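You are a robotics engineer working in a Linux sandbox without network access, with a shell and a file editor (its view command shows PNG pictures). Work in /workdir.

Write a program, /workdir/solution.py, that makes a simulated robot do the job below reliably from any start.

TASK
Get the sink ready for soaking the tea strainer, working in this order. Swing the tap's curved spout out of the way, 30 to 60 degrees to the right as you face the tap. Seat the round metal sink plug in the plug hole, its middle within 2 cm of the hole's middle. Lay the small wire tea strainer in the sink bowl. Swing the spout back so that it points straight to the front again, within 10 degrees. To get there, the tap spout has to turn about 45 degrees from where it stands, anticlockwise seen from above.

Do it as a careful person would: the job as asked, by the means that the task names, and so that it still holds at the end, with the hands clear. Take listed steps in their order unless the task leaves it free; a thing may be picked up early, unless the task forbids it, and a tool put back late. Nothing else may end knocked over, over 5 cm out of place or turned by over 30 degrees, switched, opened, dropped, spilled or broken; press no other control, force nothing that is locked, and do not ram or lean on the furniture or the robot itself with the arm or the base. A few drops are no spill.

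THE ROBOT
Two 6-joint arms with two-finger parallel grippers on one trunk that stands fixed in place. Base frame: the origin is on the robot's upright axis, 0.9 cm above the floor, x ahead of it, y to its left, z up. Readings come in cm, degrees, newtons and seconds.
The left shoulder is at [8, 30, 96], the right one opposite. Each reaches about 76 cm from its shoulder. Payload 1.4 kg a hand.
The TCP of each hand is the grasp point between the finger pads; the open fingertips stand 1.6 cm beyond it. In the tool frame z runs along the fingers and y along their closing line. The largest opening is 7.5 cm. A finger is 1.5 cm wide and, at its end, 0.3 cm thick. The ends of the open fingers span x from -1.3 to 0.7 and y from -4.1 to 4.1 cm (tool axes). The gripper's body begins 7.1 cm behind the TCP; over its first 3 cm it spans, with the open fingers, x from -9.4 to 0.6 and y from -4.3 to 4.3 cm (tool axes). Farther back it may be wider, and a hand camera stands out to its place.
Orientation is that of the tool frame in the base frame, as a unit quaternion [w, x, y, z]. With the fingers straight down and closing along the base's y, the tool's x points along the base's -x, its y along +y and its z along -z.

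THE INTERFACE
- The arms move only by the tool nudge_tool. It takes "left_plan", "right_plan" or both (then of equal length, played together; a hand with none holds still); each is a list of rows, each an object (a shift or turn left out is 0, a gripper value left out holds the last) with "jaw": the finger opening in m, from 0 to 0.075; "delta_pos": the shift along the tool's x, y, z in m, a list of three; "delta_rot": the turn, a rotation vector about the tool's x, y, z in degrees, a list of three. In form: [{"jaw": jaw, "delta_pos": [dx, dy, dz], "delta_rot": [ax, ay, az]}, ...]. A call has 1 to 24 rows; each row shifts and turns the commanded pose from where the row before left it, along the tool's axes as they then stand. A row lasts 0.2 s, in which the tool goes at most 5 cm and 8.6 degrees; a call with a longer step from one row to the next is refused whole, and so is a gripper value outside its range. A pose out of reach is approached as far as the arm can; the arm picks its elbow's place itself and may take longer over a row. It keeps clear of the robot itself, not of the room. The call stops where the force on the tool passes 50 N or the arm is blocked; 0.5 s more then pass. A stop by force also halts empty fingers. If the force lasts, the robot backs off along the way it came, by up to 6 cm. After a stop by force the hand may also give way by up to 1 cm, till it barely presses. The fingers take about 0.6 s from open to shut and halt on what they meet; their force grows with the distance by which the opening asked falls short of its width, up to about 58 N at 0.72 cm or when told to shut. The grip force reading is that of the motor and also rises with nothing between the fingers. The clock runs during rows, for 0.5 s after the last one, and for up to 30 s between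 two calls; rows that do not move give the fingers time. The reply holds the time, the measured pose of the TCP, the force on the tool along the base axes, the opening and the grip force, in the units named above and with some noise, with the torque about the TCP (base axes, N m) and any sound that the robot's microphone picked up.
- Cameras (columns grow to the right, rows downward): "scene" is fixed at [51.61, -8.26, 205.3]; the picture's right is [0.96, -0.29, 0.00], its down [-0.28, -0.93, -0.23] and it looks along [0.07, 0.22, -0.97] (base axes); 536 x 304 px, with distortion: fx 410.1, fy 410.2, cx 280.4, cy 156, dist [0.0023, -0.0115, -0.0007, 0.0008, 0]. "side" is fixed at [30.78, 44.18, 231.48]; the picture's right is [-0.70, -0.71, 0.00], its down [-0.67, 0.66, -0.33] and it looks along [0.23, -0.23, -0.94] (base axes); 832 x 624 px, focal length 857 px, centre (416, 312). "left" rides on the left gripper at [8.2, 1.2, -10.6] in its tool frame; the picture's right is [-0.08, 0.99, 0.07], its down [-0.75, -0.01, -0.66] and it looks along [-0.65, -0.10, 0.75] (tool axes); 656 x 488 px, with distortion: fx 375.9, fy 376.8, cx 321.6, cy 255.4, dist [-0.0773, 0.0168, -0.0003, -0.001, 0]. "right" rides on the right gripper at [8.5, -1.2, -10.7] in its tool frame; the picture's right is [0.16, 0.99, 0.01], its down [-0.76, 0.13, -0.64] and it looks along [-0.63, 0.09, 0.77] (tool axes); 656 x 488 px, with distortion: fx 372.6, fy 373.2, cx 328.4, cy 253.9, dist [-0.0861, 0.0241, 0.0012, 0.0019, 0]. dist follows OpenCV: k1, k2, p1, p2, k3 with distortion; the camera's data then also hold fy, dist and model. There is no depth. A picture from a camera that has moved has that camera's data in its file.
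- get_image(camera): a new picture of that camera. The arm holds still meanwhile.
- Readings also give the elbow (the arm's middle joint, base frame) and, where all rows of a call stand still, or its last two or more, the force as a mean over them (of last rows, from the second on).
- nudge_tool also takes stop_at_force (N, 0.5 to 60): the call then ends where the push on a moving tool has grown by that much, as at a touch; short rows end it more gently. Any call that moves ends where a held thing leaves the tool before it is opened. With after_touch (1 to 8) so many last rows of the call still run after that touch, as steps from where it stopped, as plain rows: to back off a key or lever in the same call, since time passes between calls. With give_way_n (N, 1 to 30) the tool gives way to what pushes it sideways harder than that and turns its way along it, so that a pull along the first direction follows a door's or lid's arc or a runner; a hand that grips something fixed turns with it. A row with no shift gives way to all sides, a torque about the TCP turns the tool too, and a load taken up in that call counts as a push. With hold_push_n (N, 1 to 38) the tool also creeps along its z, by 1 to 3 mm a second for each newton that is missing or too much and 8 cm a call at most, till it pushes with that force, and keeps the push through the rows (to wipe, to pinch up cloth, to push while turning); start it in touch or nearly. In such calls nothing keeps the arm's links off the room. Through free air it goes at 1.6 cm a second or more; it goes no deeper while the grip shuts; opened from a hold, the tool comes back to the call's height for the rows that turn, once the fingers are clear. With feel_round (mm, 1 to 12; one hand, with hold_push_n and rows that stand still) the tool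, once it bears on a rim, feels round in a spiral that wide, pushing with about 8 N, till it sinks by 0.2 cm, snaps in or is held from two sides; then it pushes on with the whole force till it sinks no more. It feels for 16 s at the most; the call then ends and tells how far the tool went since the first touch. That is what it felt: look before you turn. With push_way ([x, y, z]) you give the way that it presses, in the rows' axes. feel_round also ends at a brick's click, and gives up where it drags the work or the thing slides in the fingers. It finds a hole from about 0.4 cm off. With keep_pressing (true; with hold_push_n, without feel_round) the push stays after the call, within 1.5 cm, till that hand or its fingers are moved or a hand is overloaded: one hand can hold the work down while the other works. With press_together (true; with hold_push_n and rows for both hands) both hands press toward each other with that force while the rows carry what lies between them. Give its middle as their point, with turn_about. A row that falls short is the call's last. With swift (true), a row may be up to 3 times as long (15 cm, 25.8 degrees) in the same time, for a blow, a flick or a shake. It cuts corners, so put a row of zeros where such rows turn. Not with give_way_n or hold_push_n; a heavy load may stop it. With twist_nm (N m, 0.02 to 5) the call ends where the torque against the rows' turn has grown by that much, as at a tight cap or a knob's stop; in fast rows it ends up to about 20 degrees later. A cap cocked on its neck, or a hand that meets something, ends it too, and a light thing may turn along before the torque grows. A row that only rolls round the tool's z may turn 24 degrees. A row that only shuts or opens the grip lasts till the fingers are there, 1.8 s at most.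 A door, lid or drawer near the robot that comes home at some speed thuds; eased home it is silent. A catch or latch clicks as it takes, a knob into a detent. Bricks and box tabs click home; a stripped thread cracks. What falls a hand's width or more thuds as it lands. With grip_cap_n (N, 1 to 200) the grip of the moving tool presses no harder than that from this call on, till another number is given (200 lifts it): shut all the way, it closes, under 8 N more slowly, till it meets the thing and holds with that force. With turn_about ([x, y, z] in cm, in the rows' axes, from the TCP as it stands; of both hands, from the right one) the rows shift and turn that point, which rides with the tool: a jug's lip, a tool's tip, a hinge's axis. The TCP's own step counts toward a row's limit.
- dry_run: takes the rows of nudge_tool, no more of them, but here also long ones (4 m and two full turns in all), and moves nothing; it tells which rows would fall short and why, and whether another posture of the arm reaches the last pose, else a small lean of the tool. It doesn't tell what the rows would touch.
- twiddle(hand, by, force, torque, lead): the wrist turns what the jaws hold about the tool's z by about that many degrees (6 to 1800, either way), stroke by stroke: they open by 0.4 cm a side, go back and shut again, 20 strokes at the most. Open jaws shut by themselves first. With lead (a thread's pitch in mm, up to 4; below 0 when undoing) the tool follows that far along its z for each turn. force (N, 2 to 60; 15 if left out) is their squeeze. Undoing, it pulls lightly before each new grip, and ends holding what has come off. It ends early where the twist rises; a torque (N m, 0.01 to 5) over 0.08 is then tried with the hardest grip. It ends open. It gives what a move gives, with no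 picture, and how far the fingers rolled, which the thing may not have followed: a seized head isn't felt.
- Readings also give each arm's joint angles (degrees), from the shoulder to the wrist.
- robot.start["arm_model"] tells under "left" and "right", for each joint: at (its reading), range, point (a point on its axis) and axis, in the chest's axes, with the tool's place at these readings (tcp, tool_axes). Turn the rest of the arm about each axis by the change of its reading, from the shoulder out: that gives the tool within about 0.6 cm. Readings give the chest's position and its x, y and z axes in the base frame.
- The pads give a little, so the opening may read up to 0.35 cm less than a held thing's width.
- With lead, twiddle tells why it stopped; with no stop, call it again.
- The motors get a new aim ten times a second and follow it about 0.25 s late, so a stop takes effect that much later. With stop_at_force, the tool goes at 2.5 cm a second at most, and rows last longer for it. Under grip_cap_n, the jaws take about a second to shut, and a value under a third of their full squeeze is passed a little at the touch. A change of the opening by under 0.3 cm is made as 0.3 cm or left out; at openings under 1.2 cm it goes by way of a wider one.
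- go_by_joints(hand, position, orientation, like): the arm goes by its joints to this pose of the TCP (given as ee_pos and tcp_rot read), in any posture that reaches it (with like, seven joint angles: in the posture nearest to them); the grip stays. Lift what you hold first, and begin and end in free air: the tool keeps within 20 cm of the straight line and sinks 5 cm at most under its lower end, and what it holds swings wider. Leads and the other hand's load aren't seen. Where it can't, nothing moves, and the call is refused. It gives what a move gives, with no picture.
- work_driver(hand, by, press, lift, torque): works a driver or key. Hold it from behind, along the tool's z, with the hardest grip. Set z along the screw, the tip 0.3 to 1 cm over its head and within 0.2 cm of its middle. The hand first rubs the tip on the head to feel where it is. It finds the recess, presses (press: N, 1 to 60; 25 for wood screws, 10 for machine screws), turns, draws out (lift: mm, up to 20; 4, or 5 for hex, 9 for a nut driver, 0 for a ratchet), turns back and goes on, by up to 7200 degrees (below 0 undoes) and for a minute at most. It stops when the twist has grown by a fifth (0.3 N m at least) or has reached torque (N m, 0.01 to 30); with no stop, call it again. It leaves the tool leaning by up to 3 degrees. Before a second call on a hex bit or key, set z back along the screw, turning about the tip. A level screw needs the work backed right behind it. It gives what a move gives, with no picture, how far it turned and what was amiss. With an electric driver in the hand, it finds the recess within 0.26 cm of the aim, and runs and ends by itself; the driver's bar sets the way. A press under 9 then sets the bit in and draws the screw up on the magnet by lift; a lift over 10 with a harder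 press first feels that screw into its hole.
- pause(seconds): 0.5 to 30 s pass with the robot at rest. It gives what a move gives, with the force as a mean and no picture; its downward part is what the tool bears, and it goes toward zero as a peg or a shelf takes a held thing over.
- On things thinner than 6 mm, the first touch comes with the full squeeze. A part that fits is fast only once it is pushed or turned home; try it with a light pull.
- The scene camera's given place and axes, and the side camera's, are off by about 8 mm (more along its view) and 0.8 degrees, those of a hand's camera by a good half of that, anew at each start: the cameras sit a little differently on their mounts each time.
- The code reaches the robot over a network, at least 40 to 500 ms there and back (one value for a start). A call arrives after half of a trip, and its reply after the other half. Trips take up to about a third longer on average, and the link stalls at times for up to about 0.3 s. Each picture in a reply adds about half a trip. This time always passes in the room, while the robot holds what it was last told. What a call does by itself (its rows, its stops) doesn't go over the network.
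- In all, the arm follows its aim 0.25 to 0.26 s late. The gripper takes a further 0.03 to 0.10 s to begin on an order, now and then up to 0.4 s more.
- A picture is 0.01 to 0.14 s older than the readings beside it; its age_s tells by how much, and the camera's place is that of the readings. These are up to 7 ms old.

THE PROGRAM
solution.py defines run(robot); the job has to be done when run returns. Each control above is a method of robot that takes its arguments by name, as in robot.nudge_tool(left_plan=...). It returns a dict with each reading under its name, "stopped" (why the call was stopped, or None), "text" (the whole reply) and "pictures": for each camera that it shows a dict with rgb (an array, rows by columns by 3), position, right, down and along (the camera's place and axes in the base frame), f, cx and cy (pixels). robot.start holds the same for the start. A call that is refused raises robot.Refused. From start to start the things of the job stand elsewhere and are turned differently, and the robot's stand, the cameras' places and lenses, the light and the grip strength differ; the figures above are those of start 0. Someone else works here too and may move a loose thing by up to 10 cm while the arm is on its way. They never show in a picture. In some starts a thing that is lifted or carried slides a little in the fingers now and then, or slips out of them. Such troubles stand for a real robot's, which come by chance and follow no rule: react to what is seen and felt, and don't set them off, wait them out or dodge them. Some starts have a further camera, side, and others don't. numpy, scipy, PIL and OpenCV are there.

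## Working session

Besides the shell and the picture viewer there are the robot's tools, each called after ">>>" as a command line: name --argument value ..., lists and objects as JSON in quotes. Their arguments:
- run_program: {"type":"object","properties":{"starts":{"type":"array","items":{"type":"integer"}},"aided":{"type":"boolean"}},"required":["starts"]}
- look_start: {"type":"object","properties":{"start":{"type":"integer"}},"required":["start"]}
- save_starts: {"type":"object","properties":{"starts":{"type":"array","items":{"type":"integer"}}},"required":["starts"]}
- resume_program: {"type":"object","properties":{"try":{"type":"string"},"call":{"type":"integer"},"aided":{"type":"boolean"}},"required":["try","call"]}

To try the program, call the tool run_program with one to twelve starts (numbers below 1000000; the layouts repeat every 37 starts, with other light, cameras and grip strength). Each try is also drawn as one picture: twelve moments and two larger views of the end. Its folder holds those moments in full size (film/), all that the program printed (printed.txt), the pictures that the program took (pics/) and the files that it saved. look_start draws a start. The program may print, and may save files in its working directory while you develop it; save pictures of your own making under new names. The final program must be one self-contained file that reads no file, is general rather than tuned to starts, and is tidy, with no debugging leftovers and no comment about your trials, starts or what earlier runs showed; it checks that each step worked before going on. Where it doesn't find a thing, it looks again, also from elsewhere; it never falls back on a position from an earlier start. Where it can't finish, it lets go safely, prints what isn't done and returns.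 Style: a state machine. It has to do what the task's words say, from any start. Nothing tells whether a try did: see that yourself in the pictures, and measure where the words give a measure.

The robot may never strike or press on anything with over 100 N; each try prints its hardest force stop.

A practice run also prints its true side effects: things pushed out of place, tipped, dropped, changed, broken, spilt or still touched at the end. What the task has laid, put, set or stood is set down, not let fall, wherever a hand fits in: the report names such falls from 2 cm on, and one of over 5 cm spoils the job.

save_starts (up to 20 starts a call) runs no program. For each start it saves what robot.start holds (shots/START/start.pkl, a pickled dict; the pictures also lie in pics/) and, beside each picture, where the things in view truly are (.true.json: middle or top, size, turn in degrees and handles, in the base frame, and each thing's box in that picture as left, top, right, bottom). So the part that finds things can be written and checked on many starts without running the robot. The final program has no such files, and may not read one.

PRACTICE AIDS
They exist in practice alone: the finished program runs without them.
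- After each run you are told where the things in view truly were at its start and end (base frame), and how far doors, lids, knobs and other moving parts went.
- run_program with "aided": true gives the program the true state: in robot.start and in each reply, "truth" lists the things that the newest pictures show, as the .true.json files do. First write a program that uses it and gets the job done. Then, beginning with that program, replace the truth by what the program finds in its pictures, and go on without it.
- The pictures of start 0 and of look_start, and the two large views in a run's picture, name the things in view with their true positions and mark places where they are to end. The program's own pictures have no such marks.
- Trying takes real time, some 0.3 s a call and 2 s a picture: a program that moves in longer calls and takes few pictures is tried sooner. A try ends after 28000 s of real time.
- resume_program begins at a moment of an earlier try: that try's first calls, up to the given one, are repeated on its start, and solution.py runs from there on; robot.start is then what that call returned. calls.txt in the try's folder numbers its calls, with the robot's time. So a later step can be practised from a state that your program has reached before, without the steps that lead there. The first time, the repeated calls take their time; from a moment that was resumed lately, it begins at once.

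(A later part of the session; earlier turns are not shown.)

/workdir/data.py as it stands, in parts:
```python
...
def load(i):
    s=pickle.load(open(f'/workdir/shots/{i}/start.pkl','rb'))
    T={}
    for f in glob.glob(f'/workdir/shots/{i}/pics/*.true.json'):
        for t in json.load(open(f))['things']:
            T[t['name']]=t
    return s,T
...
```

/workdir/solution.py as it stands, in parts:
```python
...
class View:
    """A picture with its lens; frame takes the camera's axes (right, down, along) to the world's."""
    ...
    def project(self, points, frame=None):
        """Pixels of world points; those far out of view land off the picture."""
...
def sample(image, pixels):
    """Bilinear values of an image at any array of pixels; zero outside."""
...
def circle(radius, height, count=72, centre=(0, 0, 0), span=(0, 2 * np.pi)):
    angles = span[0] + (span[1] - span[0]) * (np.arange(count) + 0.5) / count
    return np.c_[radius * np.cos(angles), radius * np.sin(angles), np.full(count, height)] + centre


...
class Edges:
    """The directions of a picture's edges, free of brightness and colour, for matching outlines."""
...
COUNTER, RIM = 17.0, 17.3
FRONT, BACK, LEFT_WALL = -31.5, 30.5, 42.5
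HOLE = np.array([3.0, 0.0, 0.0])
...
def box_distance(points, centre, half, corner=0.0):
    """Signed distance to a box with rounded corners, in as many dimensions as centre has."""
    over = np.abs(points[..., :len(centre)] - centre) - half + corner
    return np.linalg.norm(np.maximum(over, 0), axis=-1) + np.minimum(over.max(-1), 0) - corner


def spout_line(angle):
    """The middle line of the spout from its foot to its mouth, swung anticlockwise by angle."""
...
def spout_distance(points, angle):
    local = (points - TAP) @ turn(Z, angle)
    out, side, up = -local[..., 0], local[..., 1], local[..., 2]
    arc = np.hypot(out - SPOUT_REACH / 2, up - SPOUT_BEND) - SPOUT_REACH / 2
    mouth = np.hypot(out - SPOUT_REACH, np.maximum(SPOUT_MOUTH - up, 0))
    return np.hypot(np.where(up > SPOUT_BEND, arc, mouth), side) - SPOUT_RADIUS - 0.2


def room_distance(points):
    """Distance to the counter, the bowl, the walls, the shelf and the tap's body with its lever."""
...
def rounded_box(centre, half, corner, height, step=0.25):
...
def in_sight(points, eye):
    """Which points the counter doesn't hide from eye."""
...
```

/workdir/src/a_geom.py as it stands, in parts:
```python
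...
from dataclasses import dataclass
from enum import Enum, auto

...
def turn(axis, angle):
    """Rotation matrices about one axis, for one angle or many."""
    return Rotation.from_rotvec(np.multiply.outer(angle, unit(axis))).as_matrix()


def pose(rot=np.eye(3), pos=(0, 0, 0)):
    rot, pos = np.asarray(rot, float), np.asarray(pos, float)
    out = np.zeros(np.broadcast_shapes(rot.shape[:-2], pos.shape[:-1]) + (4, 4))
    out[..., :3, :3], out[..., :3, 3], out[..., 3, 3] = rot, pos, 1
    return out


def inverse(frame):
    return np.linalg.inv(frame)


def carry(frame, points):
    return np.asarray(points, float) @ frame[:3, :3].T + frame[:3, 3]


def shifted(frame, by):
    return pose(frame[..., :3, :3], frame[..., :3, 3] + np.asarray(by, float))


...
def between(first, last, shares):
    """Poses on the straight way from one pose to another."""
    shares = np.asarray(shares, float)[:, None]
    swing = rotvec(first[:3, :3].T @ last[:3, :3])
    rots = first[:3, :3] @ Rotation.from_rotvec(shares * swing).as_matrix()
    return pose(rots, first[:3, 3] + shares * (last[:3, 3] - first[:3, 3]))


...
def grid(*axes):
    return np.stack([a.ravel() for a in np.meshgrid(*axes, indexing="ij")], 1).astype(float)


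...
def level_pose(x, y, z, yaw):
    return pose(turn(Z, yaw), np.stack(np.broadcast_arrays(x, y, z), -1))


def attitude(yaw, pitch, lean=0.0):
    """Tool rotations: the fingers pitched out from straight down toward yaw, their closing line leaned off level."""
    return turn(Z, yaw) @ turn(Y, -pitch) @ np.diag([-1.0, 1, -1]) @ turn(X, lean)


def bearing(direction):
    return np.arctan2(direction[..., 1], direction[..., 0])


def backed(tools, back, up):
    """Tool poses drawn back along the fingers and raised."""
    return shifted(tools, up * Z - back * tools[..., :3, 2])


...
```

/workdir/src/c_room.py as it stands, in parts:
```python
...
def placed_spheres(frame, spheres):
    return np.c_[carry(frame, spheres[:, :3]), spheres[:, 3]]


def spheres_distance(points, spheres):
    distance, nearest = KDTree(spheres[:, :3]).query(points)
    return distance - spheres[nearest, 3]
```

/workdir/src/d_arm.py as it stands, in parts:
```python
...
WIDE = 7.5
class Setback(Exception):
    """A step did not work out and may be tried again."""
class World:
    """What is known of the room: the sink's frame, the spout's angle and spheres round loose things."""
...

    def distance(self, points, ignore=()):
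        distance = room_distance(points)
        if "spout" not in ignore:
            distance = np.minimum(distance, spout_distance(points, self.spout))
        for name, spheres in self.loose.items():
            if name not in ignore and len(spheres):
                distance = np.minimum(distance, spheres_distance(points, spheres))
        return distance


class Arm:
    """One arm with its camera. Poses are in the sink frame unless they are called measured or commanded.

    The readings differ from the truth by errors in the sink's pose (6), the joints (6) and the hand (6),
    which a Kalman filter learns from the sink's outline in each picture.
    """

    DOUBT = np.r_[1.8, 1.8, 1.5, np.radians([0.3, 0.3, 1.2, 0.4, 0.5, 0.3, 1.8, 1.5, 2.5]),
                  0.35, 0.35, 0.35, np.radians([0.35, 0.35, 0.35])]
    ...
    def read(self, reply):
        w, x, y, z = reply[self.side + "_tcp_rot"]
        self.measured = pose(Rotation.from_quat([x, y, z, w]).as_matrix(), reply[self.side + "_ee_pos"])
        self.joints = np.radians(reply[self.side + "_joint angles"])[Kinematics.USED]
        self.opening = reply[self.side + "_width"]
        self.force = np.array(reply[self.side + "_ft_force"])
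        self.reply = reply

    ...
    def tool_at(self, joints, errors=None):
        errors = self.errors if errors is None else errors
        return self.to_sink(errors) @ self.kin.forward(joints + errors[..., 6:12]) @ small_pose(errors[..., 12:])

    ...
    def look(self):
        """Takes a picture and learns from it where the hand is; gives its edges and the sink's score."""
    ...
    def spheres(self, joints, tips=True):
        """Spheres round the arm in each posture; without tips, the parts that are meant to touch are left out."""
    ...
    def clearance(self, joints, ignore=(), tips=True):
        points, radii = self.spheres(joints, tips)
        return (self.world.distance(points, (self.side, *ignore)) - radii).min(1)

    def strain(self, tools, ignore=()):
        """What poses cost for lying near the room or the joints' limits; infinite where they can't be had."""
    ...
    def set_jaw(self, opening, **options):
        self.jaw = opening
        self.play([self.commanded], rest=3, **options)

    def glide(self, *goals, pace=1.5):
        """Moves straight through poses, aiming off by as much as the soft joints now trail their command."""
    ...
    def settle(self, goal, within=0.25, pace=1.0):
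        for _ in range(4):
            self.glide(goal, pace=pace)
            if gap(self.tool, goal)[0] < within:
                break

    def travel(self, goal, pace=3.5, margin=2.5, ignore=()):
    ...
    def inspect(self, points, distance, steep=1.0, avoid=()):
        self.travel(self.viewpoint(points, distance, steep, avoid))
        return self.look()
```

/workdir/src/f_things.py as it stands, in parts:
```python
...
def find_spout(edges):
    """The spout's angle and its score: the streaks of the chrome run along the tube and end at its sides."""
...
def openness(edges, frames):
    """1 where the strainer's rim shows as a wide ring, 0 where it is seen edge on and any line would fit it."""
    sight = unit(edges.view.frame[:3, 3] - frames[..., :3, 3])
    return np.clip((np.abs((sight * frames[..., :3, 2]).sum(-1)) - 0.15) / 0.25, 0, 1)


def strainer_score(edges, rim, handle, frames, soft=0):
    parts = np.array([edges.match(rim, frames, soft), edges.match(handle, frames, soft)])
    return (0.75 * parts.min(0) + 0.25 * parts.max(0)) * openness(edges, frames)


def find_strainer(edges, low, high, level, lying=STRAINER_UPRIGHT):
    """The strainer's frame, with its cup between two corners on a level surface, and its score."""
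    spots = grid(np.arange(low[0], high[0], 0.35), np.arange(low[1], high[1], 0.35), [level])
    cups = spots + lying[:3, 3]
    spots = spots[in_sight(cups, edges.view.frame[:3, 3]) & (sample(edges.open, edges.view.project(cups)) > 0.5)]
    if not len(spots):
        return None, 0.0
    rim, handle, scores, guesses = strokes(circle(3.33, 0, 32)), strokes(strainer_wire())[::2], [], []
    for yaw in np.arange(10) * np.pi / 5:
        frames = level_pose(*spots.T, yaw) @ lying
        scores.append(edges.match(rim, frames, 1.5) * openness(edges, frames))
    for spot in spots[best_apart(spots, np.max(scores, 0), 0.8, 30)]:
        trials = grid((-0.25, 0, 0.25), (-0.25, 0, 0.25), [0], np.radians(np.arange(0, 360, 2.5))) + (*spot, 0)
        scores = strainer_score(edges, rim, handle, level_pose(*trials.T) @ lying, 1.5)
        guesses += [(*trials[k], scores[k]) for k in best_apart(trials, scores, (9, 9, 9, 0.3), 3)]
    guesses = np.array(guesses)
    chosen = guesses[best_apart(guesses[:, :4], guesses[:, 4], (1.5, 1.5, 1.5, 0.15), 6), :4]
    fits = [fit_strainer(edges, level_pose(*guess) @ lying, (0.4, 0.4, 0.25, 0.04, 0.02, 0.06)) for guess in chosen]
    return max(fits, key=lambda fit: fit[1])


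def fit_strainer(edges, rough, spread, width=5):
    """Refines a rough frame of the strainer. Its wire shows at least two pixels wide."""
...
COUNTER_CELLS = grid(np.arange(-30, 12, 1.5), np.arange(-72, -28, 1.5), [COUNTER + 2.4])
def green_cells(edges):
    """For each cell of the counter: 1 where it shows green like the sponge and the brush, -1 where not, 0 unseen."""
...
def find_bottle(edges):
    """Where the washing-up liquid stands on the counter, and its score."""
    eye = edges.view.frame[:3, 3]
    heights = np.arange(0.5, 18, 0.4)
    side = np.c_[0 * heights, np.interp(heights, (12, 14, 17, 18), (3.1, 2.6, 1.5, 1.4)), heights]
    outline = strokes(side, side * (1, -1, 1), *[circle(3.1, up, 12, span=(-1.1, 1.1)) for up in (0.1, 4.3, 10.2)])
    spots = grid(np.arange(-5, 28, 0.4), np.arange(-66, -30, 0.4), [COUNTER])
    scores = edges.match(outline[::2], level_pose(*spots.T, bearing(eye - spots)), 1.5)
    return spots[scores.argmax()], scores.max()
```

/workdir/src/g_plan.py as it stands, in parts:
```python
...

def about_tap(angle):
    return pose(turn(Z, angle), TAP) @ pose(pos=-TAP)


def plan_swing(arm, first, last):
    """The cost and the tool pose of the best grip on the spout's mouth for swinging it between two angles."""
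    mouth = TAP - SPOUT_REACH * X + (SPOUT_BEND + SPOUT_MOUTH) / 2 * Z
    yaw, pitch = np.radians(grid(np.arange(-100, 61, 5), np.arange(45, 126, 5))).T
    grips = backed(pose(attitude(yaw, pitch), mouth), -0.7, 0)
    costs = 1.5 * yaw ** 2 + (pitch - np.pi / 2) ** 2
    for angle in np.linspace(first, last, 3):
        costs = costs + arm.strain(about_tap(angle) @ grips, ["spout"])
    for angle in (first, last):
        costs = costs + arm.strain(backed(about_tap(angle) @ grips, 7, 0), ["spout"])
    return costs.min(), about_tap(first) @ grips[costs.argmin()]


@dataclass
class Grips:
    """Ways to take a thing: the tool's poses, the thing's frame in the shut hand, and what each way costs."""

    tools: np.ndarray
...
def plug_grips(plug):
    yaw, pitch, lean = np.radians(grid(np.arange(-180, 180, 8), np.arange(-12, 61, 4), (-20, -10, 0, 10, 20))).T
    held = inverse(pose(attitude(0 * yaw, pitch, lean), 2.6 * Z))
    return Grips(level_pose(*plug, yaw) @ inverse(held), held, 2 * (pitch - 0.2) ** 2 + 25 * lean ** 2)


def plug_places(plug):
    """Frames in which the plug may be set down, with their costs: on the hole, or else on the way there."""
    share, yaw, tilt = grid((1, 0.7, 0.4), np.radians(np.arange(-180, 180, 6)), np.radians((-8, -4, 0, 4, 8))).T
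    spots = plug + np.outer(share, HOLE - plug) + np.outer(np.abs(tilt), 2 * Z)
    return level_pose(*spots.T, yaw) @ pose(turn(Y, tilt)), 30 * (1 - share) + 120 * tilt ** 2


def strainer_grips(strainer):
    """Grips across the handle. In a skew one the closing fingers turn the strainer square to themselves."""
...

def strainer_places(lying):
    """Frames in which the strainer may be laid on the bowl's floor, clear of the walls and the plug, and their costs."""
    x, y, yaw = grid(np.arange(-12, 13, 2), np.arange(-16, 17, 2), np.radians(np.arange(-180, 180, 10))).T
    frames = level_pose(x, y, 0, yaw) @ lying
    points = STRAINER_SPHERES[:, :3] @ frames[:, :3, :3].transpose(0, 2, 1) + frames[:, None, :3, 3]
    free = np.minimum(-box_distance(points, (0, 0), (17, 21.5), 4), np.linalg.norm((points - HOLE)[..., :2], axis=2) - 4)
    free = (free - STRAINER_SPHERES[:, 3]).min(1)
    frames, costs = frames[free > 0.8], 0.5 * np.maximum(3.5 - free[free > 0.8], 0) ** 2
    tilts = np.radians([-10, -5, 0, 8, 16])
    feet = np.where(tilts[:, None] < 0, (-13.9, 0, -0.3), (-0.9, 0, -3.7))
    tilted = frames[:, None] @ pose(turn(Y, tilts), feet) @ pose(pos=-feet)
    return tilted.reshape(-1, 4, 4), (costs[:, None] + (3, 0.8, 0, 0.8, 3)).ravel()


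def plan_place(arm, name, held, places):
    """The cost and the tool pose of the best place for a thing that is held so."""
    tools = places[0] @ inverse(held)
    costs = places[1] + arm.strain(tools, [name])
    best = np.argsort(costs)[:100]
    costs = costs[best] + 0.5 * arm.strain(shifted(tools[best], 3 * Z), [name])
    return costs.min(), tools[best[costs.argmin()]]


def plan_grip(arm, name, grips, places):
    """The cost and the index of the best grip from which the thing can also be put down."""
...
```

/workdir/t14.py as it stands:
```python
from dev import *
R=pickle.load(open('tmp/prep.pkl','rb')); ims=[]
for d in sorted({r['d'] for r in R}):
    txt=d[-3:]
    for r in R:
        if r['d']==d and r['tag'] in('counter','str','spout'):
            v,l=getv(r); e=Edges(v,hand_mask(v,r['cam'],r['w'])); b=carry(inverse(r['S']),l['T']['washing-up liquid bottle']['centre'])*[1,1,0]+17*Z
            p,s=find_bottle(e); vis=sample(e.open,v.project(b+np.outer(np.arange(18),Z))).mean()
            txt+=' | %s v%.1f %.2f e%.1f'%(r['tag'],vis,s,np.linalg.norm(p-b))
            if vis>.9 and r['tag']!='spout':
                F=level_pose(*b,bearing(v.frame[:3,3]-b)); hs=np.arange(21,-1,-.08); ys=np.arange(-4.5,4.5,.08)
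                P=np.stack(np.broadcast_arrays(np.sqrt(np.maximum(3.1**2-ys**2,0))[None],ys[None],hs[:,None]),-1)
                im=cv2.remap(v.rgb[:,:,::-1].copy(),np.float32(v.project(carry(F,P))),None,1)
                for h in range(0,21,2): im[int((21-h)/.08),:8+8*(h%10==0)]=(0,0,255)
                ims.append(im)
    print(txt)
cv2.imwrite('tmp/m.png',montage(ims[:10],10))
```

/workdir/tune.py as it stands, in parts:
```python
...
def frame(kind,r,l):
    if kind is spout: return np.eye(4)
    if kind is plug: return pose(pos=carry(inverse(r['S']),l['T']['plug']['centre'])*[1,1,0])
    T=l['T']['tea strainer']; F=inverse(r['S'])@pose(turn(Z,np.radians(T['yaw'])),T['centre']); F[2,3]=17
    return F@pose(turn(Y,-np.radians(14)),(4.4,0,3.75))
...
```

View /workdir/tmp/m.png

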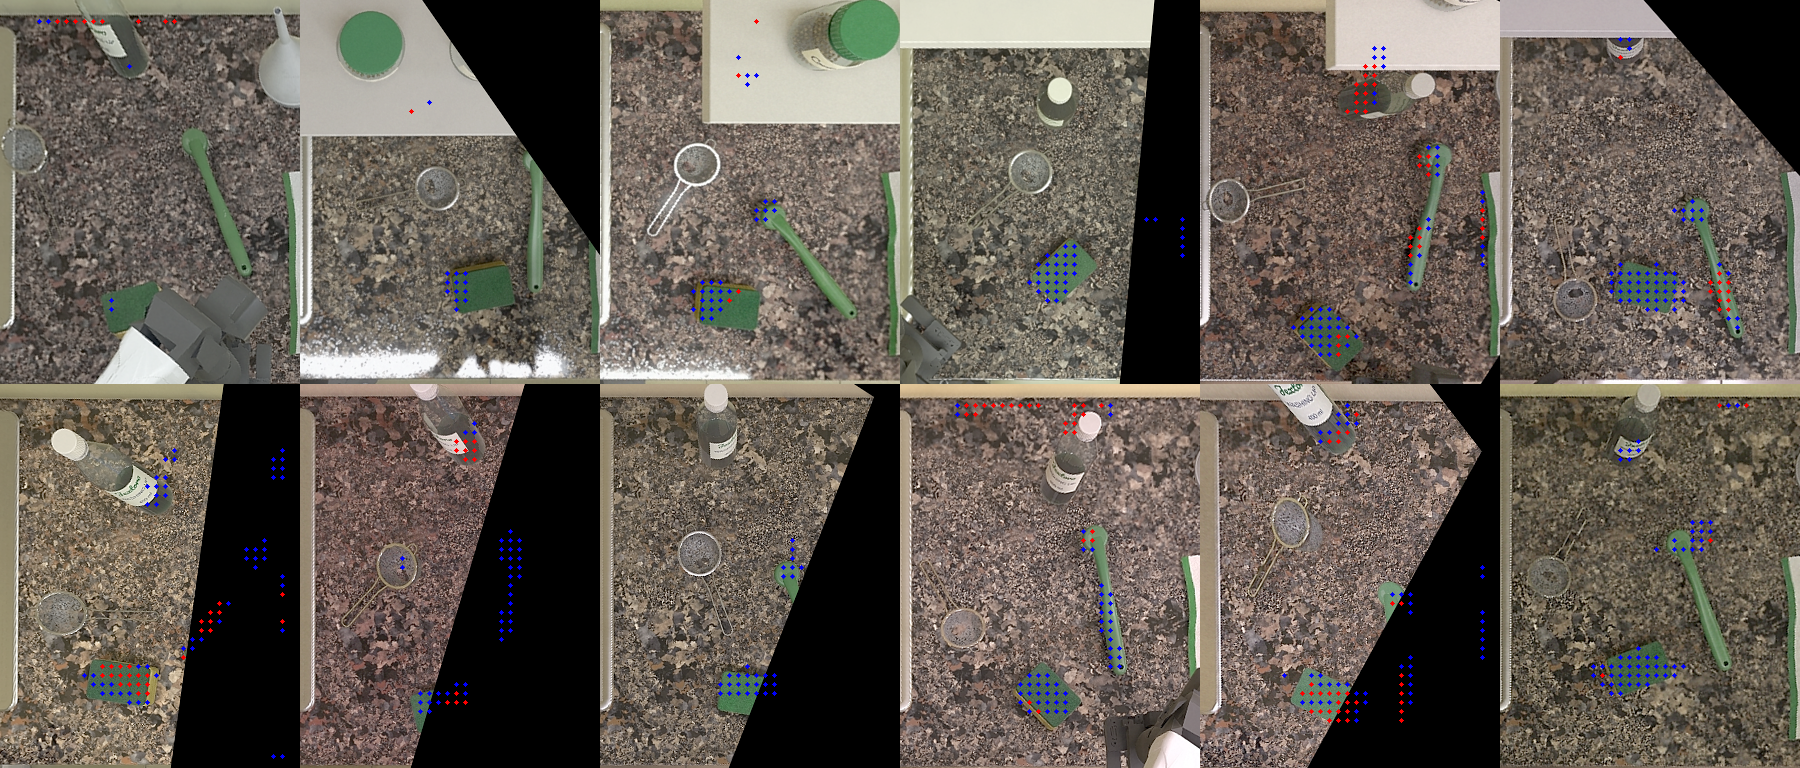

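```bash
cd /workdir && sed -i "s/l\['T'\]\['washing-up liquid bottle'\]/pickle.load(open(d+'\/log.pkl','rb'))[-1]['T']['washing-up liquid bottle']/" t14.py && python t14.py
```

```text
111 | spout v1.0 0.83 e1.8 | counter v1.0 0.67 e1.7 | str v0.9 0.47 e2.1
112 | spout v1.0 0.76 e1.1 | counter v1.0 0.63 e1.3 | str v0.4 0.41 e1.0
113 | spout v0.0 0.09 e19.1 | counter v1.0 0.67 e1.3 | str v0.8 0.55 e1.2
114 | spout v0.3 0.40 e1.5 | counter v0.4 0.27 e12.5 | str v0.6 0.42 e2.0
115 | spout v1.0 0.69 e1.7 | counter v1.0 0.69 e1.5 | str v1.0 0.57 e1.1
116 | spout v0.3 0.33 e1.9 | counter v1.0 0.73 e1.0 | str v1.0 0.56 e1.0
118 | spout v1.0 0.71 e1.5 | counter v0.2 0.53 e15.4 | str v0.4 0.62 e0.8
120 | spout v1.0 0.83 e1.3 | counter v1.0 0.70 e1.8 | str v0.3 0.25 e6.3
126 | spout v1.0 0.69 e1.9 | counter v0.9 0.64 e1.9 | str v1.0 0.67 e1.9
132 | spout v1.0 0.83 e1.6 | counter v1.0 0.77 e1.3 | str v1.0 0.56 e0.9
134 | spout v1.0 0.69 e1.9 | counter v0.8 0.50 e1.6 | str v1.0 0.50 e2.2
146 | spout v1.0 0.74 e1.4 | counter v0.4 0.40 e1.4 | str v0.2 0.30 e1.7
```

```bash
cd /workdir && python - <<'E'
s=open('src/f_things.py').read()
s=s.replace("(3.1, 2.6, 1.5, 1.4)","(3.2, 2.7, 1.55, 1.45)").replace("circle(3.1, up, 12","circle(3.2, up, 12")
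open('src/f_things.py','w').write(s)
s=open('src/g_plan.py').read()
a=s.index('def about_tap'); b=s.index('@dataclass')
s=s[:a]+'''def plan_swing(arm, first, last):
    """The cost and the tool poses of the best way to lead the spout by its mouth from one angle to another."""
    options = grid(np.radians(np.arange(-80, 81, 5)), np.radians(np.arange(50, 126, 5)), (1, 0.5, 0), (0.7, -0.3))
    yaw, pitch, follow, depth = options.T

    def tools(angle):
        mouth = spout_line(angle)[-1] + 2.7 * Z
        return backed(pose(attitude(yaw + follow * angle, pitch), mouth), -depth, 0)

    costs = (pitch - np.pi / 2) ** 2 + 1.5 * (1 - follow) + 3 * (0.7 - depth)
    for angle in (first, last):
        costs += (0.8 * (yaw - (1 - follow) * angle) ** 2 + arm.strain(tools(angle), ["spout"])
                  + arm.strain(backed(tools(angle), 7, 0), ["spout"]))
    return costs.min(), [tools(angle)[costs.argmin()] for angle in np.linspace(first, last, 10)]


'''+s[b:]
a=s.index('def strainer_places'); b=s.index('def plan_place')
s=s[:a]+'''def strainer_footprints(frames):
    return STRAINER_SPHERES[:, :3] @ frames[:, :3, :3].transpose(0, 2, 1) + frames[:, None, :3, 3]


def strainer_places(lying):
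    """Frames in which the strainer may be laid on the bowl's floor, clear of the walls and the plug, and their costs."""
    x, y, yaw = grid(np.arange(-12, 13, 2), np.arange(-16, 17, 2), np.radians(np.arange(-180, 180, 10))).T
    frames = level_pose(x, y, 0, yaw) @ lying
    points = strainer_footprints(frames)
    free = np.minimum(-box_distance(points, (0, 0), (17, 21.5), 4), np.linalg.norm((points - HOLE)[..., :2], axis=2) - 4)
    free = (free - STRAINER_SPHERES[:, 3]).min(1)
    frames, costs = frames[free > 0.8], 0.5 * np.maximum(3.5 - free[free > 0.8], 0) ** 2
    tilts = np.radians([-10, -5, 0, 8, 16])
    feet = np.where(tilts[:, None] < 0, (-13.9, 0, -0.3), (-0.9, 0, -3.7))
    tilted = frames[:, None] @ pose(turn(Y, tilts), feet) @ pose(pos=-feet)
    return tilted.reshape(-1, 4, 4), (costs[:, None] + (3, 0.8, 0, 0.8, 3)).ravel()


def relay_places(other, lying):
    """Frames on the counter from which the other arm can take the strainer on, and their costs."""
    x, y, yaw = grid(np.arange(-26, 8, 3), np.arange(-44, -8, 3), np.radians(np.arange(-180, 180, 15))).T
    frames = level_pose(x, y, COUNTER, yaw) @ lying
    points = strainer_footprints(frames)
    on_top = np.minimum(box_distance(points, (0, 0), (19, 23.5), 5), points[..., 0] - FRONT - 2).min(1) > 1.5
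    frames = frames[on_top & (other.world.loose_distance(points, ("strainer", "left", "right")).min(1) > 3.5)]
    handles = frames[:, :3, 3] - 6 * frames[:, :3, 0]
    costs = np.min([other.strain(pose(attitude(bearing(frames[:, :3, 0]) + way, pitch), handles), ("strainer", "left", "right"))
                    + 0.3 * way + pitch for way in (0, np.pi) for pitch in (0.35, 0.55, 0.75)], 0)
    return frames[costs < 6], costs[costs < 6] + 6


'''+s[b:]
open('src/g_plan.py','w').write(s)
s=open('src/d_arm.py').read()
a=s.index('    def distance('); b=s.index('class Arm:')
s=s[:a]+'''    def loose_distance(self, points, ignore=()):
        return np.min([np.full(points.shape[:-1], np.inf)]
                      + [spheres_distance(points, spheres) for name, spheres in self.loose.items()
                         if name not in ignore and len(spheres)], 0)

    def distance(self, points, ignore=()):
        distance = np.minimum(room_distance(points), self.loose_distance(points, ignore))
        return distance if "spout" in ignore else np.minimum(distance, spout_distance(points, self.spout))


'''+s[b:]
open('src/d_arm.py','w').write(s)
E
cat > src/h_job.py <<'E'


# ---------------------------------------------------------------- the job

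class State(Enum):
    FIND_SINK = auto()
    SWING_AWAY = auto()
    FIND_PLUG = auto()
    SEAT_PLUG = auto()
    FIND_STRAINER = auto()
    LAY_STRAINER = auto()
    CHECK_PLUG = auto()
    SWING_BACK = auto()
    DONE = auto()
    GIVE_UP = auto()


STEPS = ("swinging the spout away", "seating the plug", "laying the strainer in the bowl", "swinging the spout back")
AFTER_SETBACK = {State.SEAT_PLUG: State.FIND_PLUG, State.LAY_STRAINER: State.FIND_STRAINER}
MOST_VISITS = 9
SINK_MARKS = np.r_[rounded_box((0, 0), (18, 22), 5, COUNTER, 10), grid((-2, 14), (-15, 0, 15), [0])]
FLOOR_SPOTS = grid((-14, -7, 0, 7, 14), (-18, -9, 0, 9, 18), [0])
COUNTER_SPOTS = grid((-20, -9, 2, 13), (-26, -35, -44, -53), [COUNTER + 2])


class Job:
    def __init__(self, robot):
        self.robot, self.world = robot, World()
        self.arms = [Arm(robot, side, self.world) for side in ("left", "right")]
        self.arm, self.oriented = None, set()
        self.plug = self.strainer = None
        self.strainer_in_bowl = False
        self.green, self.bottle_score = np.zeros(len(COUNTER_CELLS)), 0.45
        self.steps_done = 0

    def run(self):
        state, visits = State.FIND_SINK, Counter()
        while state not in (State.DONE, State.GIVE_UP):
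            visits[state] += 1
            try:
                state = getattr(self, state.name.lower())() if visits[state] <= MOST_VISITS else State.GIVE_UP
            except (Setback, self.robot.Refused) as setback:
                print(f"{state.name}: {setback}")
                self.let_go()
                state = AFTER_SETBACK.get(state, state)
        self.park()
        print("Done." if state is State.DONE else "Not done: " + "; ".join(STEPS[self.steps_done:]) + ".")

    # ------------------------------------------------------------ states

    def find_sink(self):
        fits = []
        for camera in ("scene", "side"):
            if camera in self.robot.start["pictures"]:
                view = View(self.robot.get_image(camera=camera)["pictures"][camera])
                sink, score = find_sink(view)
                if score > 0.6:
                    fits.append(sink)
                    view.frame = inverse(sink) @ view.frame
                    self.green += green_cells(Edges(view))
        if not fits:
            raise Setback("the sink is not to be seen")
        self.world.sink = between(fits[0], fits[-1], [0.5])[0]
        self.world.loose["trunk"] = placed_spheres(inverse(self.world.sink), grid([0], [0], (90, 105, 120), [14]))
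        self.world.loose["bottle"] = grid((15, 22), np.arange(-60, -39, 5), COUNTER + np.arange(3, 20, 5), [4])
        self.world.loose["sponge and brush"] = np.insert(COUNTER_CELLS[self.green > 0] - 0.7 * Z, 3, 1.8, axis=1)
        return State.SWING_AWAY

    def swing_away(self):
        if not self.swing((45, 41, 38), 35, 55):
            return State.SWING_AWAY
        self.steps_done = 1
        return State.FIND_PLUG

    def find_plug(self):
        if not self.plug_is_seated(1.0):
            return State.SEAT_PLUG
        self.steps_done = 2
        return State.FIND_STRAINER

    def seat_plug(self):
        self.transfer("plug", lambda: plug_grips(self.plug), lambda arm: plug_places(self.plug), PLUG_SPHERES,
                      self.recheck_plug)
        return State.FIND_PLUG

    def find_strainer(self):
        self.locate_strainer()
        if self.strainer[2, 3] > COUNTER / 2:
            return State.LAY_STRAINER
        self.steps_done = 3
        return State.CHECK_PLUG

    def lay_strainer(self):
        def places(arm):
            other = self.arms[arm is self.arms[0]]
            return [np.concatenate(part) for part in zip(strainer_places(STRAINER_UPRIGHT), relay_places(other, STRAINER_UPRIGHT))]

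        self.transfer("strainer", lambda: strainer_grips(self.strainer), places, STRAINER_SPHERES, self.recheck_strainer)
        return State.FIND_STRAINER

    def check_plug(self):
        if self.plug_is_seated(1.6):
            return State.SWING_BACK
        self.steps_done = 1
        return State.SEAT_PLUG

    def swing_back(self):
        return State.DONE if self.swing((1,), -6, 6) else State.SWING_BACK

    # ------------------------------------------------------------ the arms

    def nearest(self, point):
        return min(self.arms, key=lambda arm: np.linalg.norm((arm.foot - point)[:2]) - 4 * (arm is self.arm))

    def use(self, arm):
        """Parks the other arm, and has this one learn where it stands before its first work."""
        if arm is not self.arm:
            self.park()
            self.arm = arm
            for each in self.arms:
                points, radii = each.spheres(each.joints)
                self.world.loose[each.side] = np.c_[points[0], radii + 2]
        if arm.side not in self.oriented:
            if arm.inspect(SINK_MARKS, 45)[1] < 0.7:
                raise Setback(f"the {arm.side} hand does not see the sink")
            self.oriented.add(arm.side)
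        return arm

    def park(self):
        if self.arm:
            self.arm.travel(self.arm.tool_at(self.arm.home)[0])

    def let_go(self):
        if self.arm and self.arm.jaw == 0:
            self.arm.load = self.arm.load[:0]
            self.arm.set_jaw(4.5)
            self.arm.glide(backed(self.arm.tool, 2.5, 2.5))

    # ------------------------------------------------------------ looking

    def search(self, arm, spots, distance, find, maybe):
        """Looks at a place from one viewpoint after another, and yields what find takes for the thing."""
        unseen, eyes = spots, []
        for _ in range(4):
            edges, _ = arm.inspect(unseen, distance, 3, eyes)
            eyes.append(edges.view.frame[:3, 3])
            found, score = find(edges)
            if score > maybe:
                yield found
            seen = (sample(edges.open, edges.view.project(unseen)) > 0.5) & in_sight(unseen, eyes[-1])
            unseen = spots if seen.all() else unseen[~seen]

    def plug_is_seated(self, within):
        arm = self.use(self.nearest(HOLE))
        known = [] if self.plug is None else [self.plug]
        for guess in chain(known, self.search(arm, FLOOR_SPOTS, 36, find_plug, 0.5)):
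            plug, score = find_plug(arm.inspect(circle(5, 0, 8, guess), 24, 2)[0])
            if score > 0.5:
                self.set_thing("plug", pose(pos=plug))
                return np.linalg.norm((plug - HOLE)[:2]) < within
        raise Setback("the plug is not to be seen")

    def recheck_plug(self, edges):
        plug, score = find_plug(edges, self.plug, 2)
        if score < 0.4:
            raise Setback("the plug is no longer where it was")
        self.set_thing("plug", pose(pos=plug))

    def set_thing(self, name, frame):
        if name == "plug":
            self.plug = frame[:3, 3]
        else:
            self.strainer = frame
        self.world.loose[name] = placed_spheres(frame, PLUG_SPHERES if name == "plug" else STRAINER_SPHERES)

    def scan_counter(self, edges):
        """Notes the other things on the counter; gives the strainer's frame there and its score."""
        self.green += 0.4 * green_cells(edges)
        self.world.loose["sponge and brush"] = np.insert(COUNTER_CELLS[self.green > 0] - 0.7 * Z, 3, 1.8, axis=1)
        bottle, score = find_bottle(edges)
        if score > self.bottle_score:
            self.bottle_score = score
            self.world.loose["bottle"] = grid([bottle[0]], [bottle[1]], COUNTER + np.arange(2, 19, 2), [3.8])
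        return find_strainer(edges, (-30, -64), (26, -8), COUNTER)

    def scan_bowl(self, edges):
        return find_strainer(edges, (-15, -19.5), (15, 19.5), 0)

    def locate_strainer(self):
        def guesses():
            if self.strainer is not None:
                yield self.strainer
            yield from self.search(self.use(self.nearest(COUNTER_SPOTS.mean(0))), COUNTER_SPOTS, 36, self.scan_counter, 0.36)
            yield from self.search(self.use(self.nearest(HOLE)), FLOOR_SPOTS, 36, self.scan_bowl, 0.36)

        for guess in guesses():
            in_bowl = guess[2, 3] < COUNTER / 2
            arm = self.use(self.nearest(HOLE if in_bowl else guess[:3, 3]))
            edges, _ = arm.inspect(carry(guess, STRAINER_SPHERES[:, :3]), 25, 4)
            strainer, score = (self.scan_bowl if in_bowl else self.scan_counter)(edges)
            if score > 0.44:
                return self.set_thing("strainer", strainer)
        raise Setback("the strainer is not to be seen")

    def recheck_strainer(self, edges):
        strainer, score = fit_strainer(edges, self.strainer, (0.5, 0.5, 0.3, 0.02, 0.01, 0.02))
        if score < 0.3:
            raise Setback("the strainer is no longer where it was")
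        self.set_thing("strainer", strainer)

    # ------------------------------------------------------------ handling

    def swing(self, targets, low, high):
        """Tells whether the spout is seen between two angles (degrees); if it is not, swings it to a target."""
        arm = self.use(self.nearest(spout_line(self.world.spout)[-1]))
        marks = np.r_[spout_line(self.world.spout)[12::3], grid([18], (-20, 0, 20), [COUNTER]), grid([10], (-25, 25), [COUNTER])]
        angle, score = find_spout(arm.inspect(marks, 32, 0)[0])
        if score < 0.15:
            raise Setback("the spout is not to be seen")
        self.world.spout = angle
        if low <= np.degrees(angle) <= high:
            return True
        plans = [(*plan_swing(arm, angle, np.radians(target)), arm, target) for target in targets for arm in self.arms]
        cost, _, arm, target = min(plans, key=lambda plan: plan[0] + 0.3 * abs(plan[3] - targets[0]))
        if cost == np.inf:
            raise Setback("no arm reaches the spout")
        tools = plan_swing(self.use(arm), angle, np.radians(target))[1]
        arm.jaw = WIDE
        arm.travel(backed(tools[0], 7, 0))
        arm.settle(backed(tools[0], 4, 0), 0.5)
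        arm.settle(tools[0], 0.4)
        arm.set_jaw(0, grip_cap_n=20)
        if not 1.2 < arm.opening < 3.5:
            raise Setback("the fingers missed the spout")
        arm.glide(*tools[1:], pace=1.0)
        arm.settle(tools[-1], 0.6)
        self.world.spout = np.radians(target)
        arm.set_jaw(WIDE)
        arm.glide(backed(tools[-1], 7, 0))
        return False

    def transfer(self, name, grips, places, spheres, recheck):
        """Takes a thing with the arm that does it best, and sets it down in the best of its places."""
        plans = [(*plan_grip(arm, name, grips(), places(arm)), arm) for arm in self.arms]
        cost, choice, arm = min(plans, key=lambda plan: plan[0])
        if cost == np.inf:
            raise Setback(f"no arm reaches the {name}")
        self.use(arm).jaw = 4.5
        arm.travel(backed(grips().tools[choice], 3.5, 3.5))
        recheck(arm.look()[0])
        tool, held = grips().tools[choice], grips().held[choice]
        arm.settle(backed(tool, 1, 1.5), 0.3)
        arm.settle(tool)
        arm.set_jaw(0, grip_cap_n=30)
        if not 0.5 < arm.opening < 2.6:
            raise Setback(f"the fingers missed the {name}")
        del self.world.loose[name]
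        arm.load = placed_spheres(held, spheres)
        place = plan_place(arm, name, held, places(arm))[1]
        arm.glide(shifted(arm.tool, 2.5 * Z), pace=1.0)
        arm.travel(shifted(place, 2.5 * Z), pace=2.0, margin=2.0)
        arm.look()
        arm.settle(shifted(place, 1.2 * Z), 0.3)
        arm.settle(place, 0.3, pace=0.5)
        self.set_thing(name, arm.tool @ held)
        self.let_go()


def run(robot):
    Job(robot).run()
E
sed -i 's/^from enum import Enum, auto/from enum import Enum, auto\nfrom itertools import chain/' src/a_geom.py
python - <<'E'
s=open('/workdir/src/f_things.py').read()
s=s.replace("return (0.75 * parts.min(0) + 0.25 * parts.max(0)) * openness(edges, frames)","return 0.75 * parts.min(0) + 0.25 * parts.max(0)")
s=s.replace("""        scores = strainer_score(edges, rim, handle, level_pose(*trials.T) @ lying, 1.5)
""","""        frames = level_pose(*trials.T) @ lying
        scores = strainer_score(edges, rim, handle, frames, 1.5) * openness(edges, frames)
""")
s=s.replace("""for guess in chosen]
    return max(fits, key=lambda fit: fit[1])""","""for guess in chosen]
    return max([(frame, score * openness(edges, frame)) for frame, score in fits], key=lambda fit: fit[1])""")
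open('/workdir/src/f_things.py','w').write(s)
E
cat > src/x_dev.py <<'E'


# ---- dev logging (never in the final program)
import pickle, time as _time, traceback, sys
np.set_printoptions(precision=1,suppress=True,linewidth=200)
_D=dict(T={},S=None,log=[],state='')
def _tr(rep):
    for x in rep.get('truth') or []: _D['T'][x['name']]=x
    T=_D['T']
    if _D['S'] is None and 'sink bowl inside' in T and 'tap spout' in T:
        o=np.array(T['sink bowl inside']['top']); d=np.array(T['tap spout']['pivot'])-o; _D['S']=pose(turn(Z,np.arctan2(d[1],d[0])),o)
class _R:
    def __init__(s,r): s.r=r; s.start=r.start; s.Refused=r.Refused; _tr(r.start)
    def get_image(s,camera):
        rep=s.r.get_image(camera=camera); _tr(rep); _D['pic']=rep['pictures'][camera]; return rep
    def nudge_tool(s,**k):
        rep=s.r.nudge_tool(**k); _tr(rep); _D['n']=_D.get('n',0)+1; return rep
    def __getattr__(s,n): return getattr(s.r,n)
def _wrap(owner,name,after):
    f=owner[name] if isinstance(owner,dict) else getattr(owner,name)
    def g(*a,**k):
        r=None
        try: r=f(*a,**k); return r
        finally: after(r,*a,**k)
    owner.__setitem__(name,g) if isinstance(owner,dict) else setattr(owner,name,g)
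def _desc(t):
    R=t[:3,:3]; return '%s y%.0f p%.0f l%.0f'%(t[:3,3],np.degrees(np.arctan2(-R[0,1],R[1,1])),np.degrees(np.arctan2(-R[2,0],-R[2,2])),np.degrees(np.arcsin(R[2,1])))
def _played(r,a,*x,**k):
    rep=a.reply; who=[f.name for f in traceback.extract_stack() if f.name in('travel','settle','glide','set_jaw')]
    print('    ',who[0] if who else '',a.side[0],'t%.0f'%rep['time'],_desc(a.tool),'lag',a.commanded[:3,3]-a.measured[:3,3],'F',a.force.round(),'w',a.opening,rep[a.side+'_finger_force'],'cl%.1f'%a.clearance(a.joints[None],tips=False)[0],rep['stopped'] or '',*[l for l in rep['text'].split('\n') if not l.startswith(('left','right','time','chest'))])
def _looked(r,a):
    if r is None: return
    _D['log'].append(dict(h=a.side,tag=_D['state'],pic=_D['pic'],true=a.tool,cam=a.camera,q=a.joints,w=a.opening,T=dict(_D['T']),S=_D['S'],s=r[1],found=[]))
    print('   look',len(_D['log'])-1,'%.2f'%r[1],_desc(a.tool))
def _found(kind):
    def f(r,*a,**k):
        if r is None or r[0] is None: return
        if kind=='fit' and any(f.name=='find_strainer' and f.lineno<_JOBLINE for f in traceback.extract_stack()): return
        T,S=_D['T'],_D['S']; v=r[0]; tr=''
        _D['log'][-1]['found'].append((kind,v,r[1]))
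        try:
            if kind=='spout': v=np.degrees(v).round(1); tr=T['tap spout']['now']
            elif kind=='plug': tr=carry(inverse(S),T['plug']['centre'])-1.35*Z,T['plug']['tilt']
            else:
                v=carry(v,-4.5*X),np.degrees(bearing(v[:3,0])).round(); t=T['tea strainer']
                tr=carry(inverse(S),t['centre'])+.3*Z,round(t['yaw']-np.degrees(bearing(S[:3,0]))),t['tilt']
        except Exception: pass
        print('   FOUND',kind,'%.2f'%r[1],v,'truth',tr)
    return f
_JOBLINE=Job.__init__.__code__.co_firstlineno
_wrap(Arm,'play',_played); _wrap(Arm,'look',_looked)
for _k,_n in (('spout','find_spout'),('plug','find_plug'),('str','find_strainer'),('fit','fit_strainer')): _wrap(globals(),_n,_found(_k))
_wrap(globals(),'find_sink',lambda r,*a:print('   sink %.2f'%r[1]))
_wrap(globals(),'plan_grip',lambda r,a,n,g,*x,**k:r and print('   plan',a.side,'%.1f'%r[0],_desc(g.tools[r[1]]) if r[1] is not None else ''))
def _state(n):
    f=getattr(Job,n)
    def g(s): _D['state']=n; print('STATE',n); return f(s)
    setattr(Job,n,g)
for _s in State:
    if hasattr(Job,_s.name.lower()): _state(_s.name.lower())
_run=run
def run(robot):
    try: _run(_R(robot))
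    finally:
        pickle.dump(_D['log'],open('log.pkl','wb'))
E
cat > build.sh <<'E'
#!/bin/sh
# build.sh [extra dev files]: no argument = the clean program
cd /workdir; cat src/[a-w]_*.py > solution.py
for f in "$@"; do cat src/$f.py >> solution.py; done
python -c "import solution"
E
chmod +x build.sh; cat >> src/x_dev.py <<'E'
_out=open('trace.txt','w'); _print=print
def print(*a):
    _print(*a,file=_out,flush=True)
    if not str(a[0]).startswith(('  ','STATE')): _print(*a)
E
./build.sh x_dev
```

```text
(no output)
```

>>> run_program --starts '[21,5,24]' --aided true

```text
start 21: the program crashed; ended at 9 s after 6 calls; force stops 0; side effects: none; picture: runs/006_start21/film.png
truly, at the start (base frame, cm): tap spout middle [77.1, 13.6, 118.2], turned to 0.0 degrees (shut 0.0, open 60.0); plug middle [62.6, 12.6, 75.3], turned -91.0 degrees; kitchen sink plug hole top [64.4, 13.8, 74.0], turned -91.0 degrees; tea strainer middle [55.3, -19.0, 93.3], turned -154.0 degrees; sink bowl inside top [61.4, 13.9, 74.0], turned -91.0 degrees; sponge middle [40.2, -34.8, 92.6]; dish brush middle [56.2, -44.9, 92.9], turned 12.0 degrees; dish cloth middle [49.1, -73.8, 91.0], its own corners [[32.8, -58.7, 91.1], [34.0, -89.0, 91.1], [64.4, -88.3, 91.1], [63.2, -58.1, 91.1]], 100% lying open; top sink unit drawer middle [52.8, -63.9, 78.6], slid to 0.0 (shut 0.0, open 47.5)
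truly, at the end (base frame, cm): tap spout middle [77.1, 13.6, 118.2], turned to 0.0 degrees (shut 0.0, open 60.0); plug middle [62.6, 12.6, 75.3], turned -91.0 degrees; kitchen sink plug hole top [64.4, 13.8, 74.0], turned -91.0 degrees; tea strainer middle [55.3, -19.0, 93.3], turned -154.0 degrees; sink bowl inside top [61.4, 13.9, 74.0], turned -91.0 degrees; sponge middle [40.2, -34.8, 92.6]; dish brush middle [56.2, -44.9, 92.9], turned 12.0 degrees; dish cloth middle [49.1, -73.8, 91.0], its own corners [[32.8, -58.7, 91.1], [34.0, -89.0, 91.1], [64.4, -88.3, 91.1], [63.2, -58.1, 91.1]], 100% lying open; top sink unit drawer middle [52.8, -63.9, 78.6], slid to 0.0 (shut 0.0, open 47.5)
truly, parts that move: tap spout turns from 0 (shut) to 60 (open) degrees: 0 at the start, 0 to 0 on the way, 0 at the end; top sink unit drawer slides from 0 (shut) to 475 (open) mm: 0 at the start, 0 to 0 on the way, 0 at the end
Traceback (most recent call last):
  File "solution.py", line 1368, in run
    try: _run(_R(robot))
         ~~~~^^^^^^^^^^^
  File "solution.py", line 1305, in run
    Job(robot).run()
    ~~~~~~~~~~~~~~^^
  File "solution.py", line 1076, in run
    state = getattr(self, state.name.lower())() if visits[state] <= MOST_VISITS else State.GIVE_UP
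            ~~~~~~~~~~~~~~~~~~~~~~~~~~~~~~~~~^^
  File "solution.py", line 1362, in g
    def g(s): _D['state']=n; print('STATE',n); return f(s)
                                                      ~^^^
  File "solution.py", line 1105, in swing_away
    if not self.swing((45, 41, 38), 35, 55):
           ~~~~~~~~~~^^^^^^^^^^^^^^^^^^^^^^
  File "solution.py", line 1258, in swing
    plans = [(*plan_swing(arm, angle, np.radians(target)), arm, target) for target in targets for arm in self.arms]
               ~~~~~~~~~~^^^^^^^^^^^^^^^^^^^^^^^^^^^^^^^^
  File "solution.py", line 947, in plan_swing
    costs += (0.8 * (yaw - (1 - follow) * angle) ** 2 + arm.strain(tools(angle), ["spout"])
                                                                   ~~~~~^^^^^^^
  File "solution.py", line 943, in tools
    return backed(pose(attitude(yaw + follow * angle, pitch), mouth), -depth, 0)
  File "solution.py", line 89, in backed
    return shifted(tools, up * Z - back * tools[..., :3, 2])
                                   ~~~~~^~~~~~~~~~~~~~~~~~~
ValueError: operands could not be broadcast together with shapes (3168,) (3168,3)

start 5: the program crashed; ended at 12 s after 6 calls; force stops 0; side effects: none; picture: runs/006_start5/film.png
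truly, at the start (base frame, cm): tap spout middle [40.6, 86.4, 119.0], turned to 0.0 degrees (shut 0.0, open 60.0); plug middle [22.3, 82.3, 76.1], turned -57.0 degrees; kitchen sink plug hole top [32.5, 76.6, 74.8], turned -39.0 degrees; tea strainer middle [50.6, 40.8, 94.2], turned -117.0 degrees; sink bowl inside top [30.6, 74.2, 74.8], turned -39.0 degrees; sponge middle [58.8, 30.8, 93.4]; dish brush middle [69.8, 26.3, 93.8], turned 70.0 degrees
truly, at the end (base frame, cm): tap spout middle [40.6, 86.4, 119.0], turned to 0.0 degrees (shut 0.0, open 60.0); plug middle [22.3, 82.3, 76.1], turned -57.0 degrees; kitchen sink plug hole top [32.5, 76.6, 74.8], turned -39.0 degrees; tea strainer middle [50.6, 40.8, 94.2], turned -117.0 degrees; sink bowl inside top [30.6, 74.2, 74.8], turned -39.0 degrees
truly, parts that move: tap spout turns from 0 (shut) to 60 (open) degrees: 0 at the start, 0 to 0 on the way, 0 at the end
Traceback (most recent call last):
  File "solution.py", line 1368, in run
    try: _run(_R(robot))
         ~~~~^^^^^^^^^^^
  File "solution.py", line 1305, in run
    Job(robot).run()
    ~~~~~~~~~~~~~~^^
  File "solution.py", line 1076, in run
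    state = getattr(self, state.name.lower())() if visits[state] <= MOST_VISITS else State.GIVE_UP
            ~~~~~~~~~~~~~~~~~~~~~~~~~~~~~~~~~^^
  File "solution.py", line 1362, in g
    def g(s): _D['state']=n; print('STATE',n); return f(s)
                                                      ~^^^
  File "solution.py", line 1105, in swing_away
    if not self.swing((45, 41, 38), 35, 55):
           ~~~~~~~~~~^^^^^^^^^^^^^^^^^^^^^^
  File "solution.py", line 1258, in swing
    plans = [(*plan_swing(arm, angle, np.radians(target)), arm, target) for target in targets for arm in self.arms]
               ~~~~~~~~~~^^^^^^^^^^^^^^^^^^^^^^^^^^^^^^^^
  File "solution.py", line 947, in plan_swing
    costs += (0.8 * (yaw - (1 - follow) * angle) ** 2 + arm.strain(tools(angle), ["spout"])
                                                                   ~~~~~^^^^^^^
  File "solution.py", line 943, in tools
    return backed(pose(attitude(yaw + follow * angle, pitch), mouth), -depth, 0)
  File "solution.py", line 89, in backed
    return shifted(tools, up * Z - back * tools[..., :3, 2])
                                   ~~~~~^~~~~~~~~~~~~~~~~~~
ValueError: operands could not be broadcast together with shapes (3168,) (3168,3)

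start 24: the program crashed; ended at 12 s after 6 calls; force stops 0; side effects: none; picture: runs/006_start24/film.png
truly, at the start (base frame, cm): tap spout middle [75.2, -60.5, 118.1], turned to 0.0 degrees (shut 0.0, open 60.0); plug middle [59.8, -61.1, 75.2], turned 9.0 degrees; kitchen sink plug hole top [67.3, -50.5, 73.8], turned -142.0 degrees; tea strainer middle [41.1, -74.5, 93.2], turned 129.0 degrees; sink bowl inside top [65.4, -48.2, 73.8], turned -142.0 degrees; sponge middle [20.0, -59.9, 92.5]
truly, at the end (base frame, cm): tap spout middle [75.2, -60.5, 118.1], turned to 0.0 degrees (shut 0.0, open 60.0); plug middle [59.8, -61.1, 75.2], turned 9.0 degrees; kitchen sink plug hole top [67.3, -50.5, 73.8], turned -142.0 degrees; tea strainer middle [41.1, -74.5, 93.2], turned 129.0 degrees; sink bowl inside top [65.4, -48.2, 73.8], turned -142.0 degrees; sponge middle [20.0, -59.9, 92.5]; tap lever middle [75.3, -70.3, 98.0], turned to 0.0 degrees (shut 0.0, open 40.0); bottle cap middle [42.9, -88.6, 110.2], turned -129.0 degrees; washing-up liquid bottle middle [42.9, -88.6, 100.7], turned -129.0 degrees
truly, parts that move: tap spout turns from 0 (shut) to 60 (open) degrees: 0 at the start, 0 to 0 on the way, 0 at the end; tap lever turns from 0 (shut) to 40 (open) degrees: 0 at the start, 0 to 0 on the way, 0 at the end
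Traceback (most recent call last):
  File "solution.py", line 1368, in run
    try: _run(_R(robot))
         ~~~~^^^^^^^^^^^
  File "solution.py", line 1305, in run
    Job(robot).run()
    ~~~~~~~~~~~~~~^^
  File "solution.py", line 1076, in run
    state = getattr(self, state.name.lower())() if visits[state] <= MOST_VISITS else State.GIVE_UP
            ~~~~~~~~~~~~~~~~~~~~~~~~~~~~~~~~~^^
  File "solution.py", line 1362, in g
    def g(s): _D['state']=n; print('STATE',n); return f(s)
                                                      ~^^^
  File "solution.py", line 1105, in swing_away
    if not self.swing((45, 41, 38), 35, 55):
           ~~~~~~~~~~^^^^^^^^^^^^^^^^^^^^^^
  File "solution.py", line 1258, in swing
    plans = [(*plan_swing(arm, angle, np.radians(target)), arm, target) for target in targets for arm in self.arms]
               ~~~~~~~~~~^^^^^^^^^^^^^^^^^^^^^^^^^^^^^^^^
  File "solution.py", line 947, in plan_swing
    costs += (0.8 * (yaw - (1 - follow) * angle) ** 2 + arm.strain(tools(angle), ["spout"])
                                                                   ~~~~~^^^^^^^
  File "solution.py", line 943, in tools
    return backed(pose(attitude(yaw + follow * angle, pitch), mouth), -depth, 0)
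  File "solution.py", line 89, in backed
    return shifted(tools, up * Z - back * tools[..., :3, 2])
                                   ~~~~~^~~~~~~~~~~~~~~~~~~
ValueError: operands could not be broadcast together with shapes (3168,) (3168,3)
```

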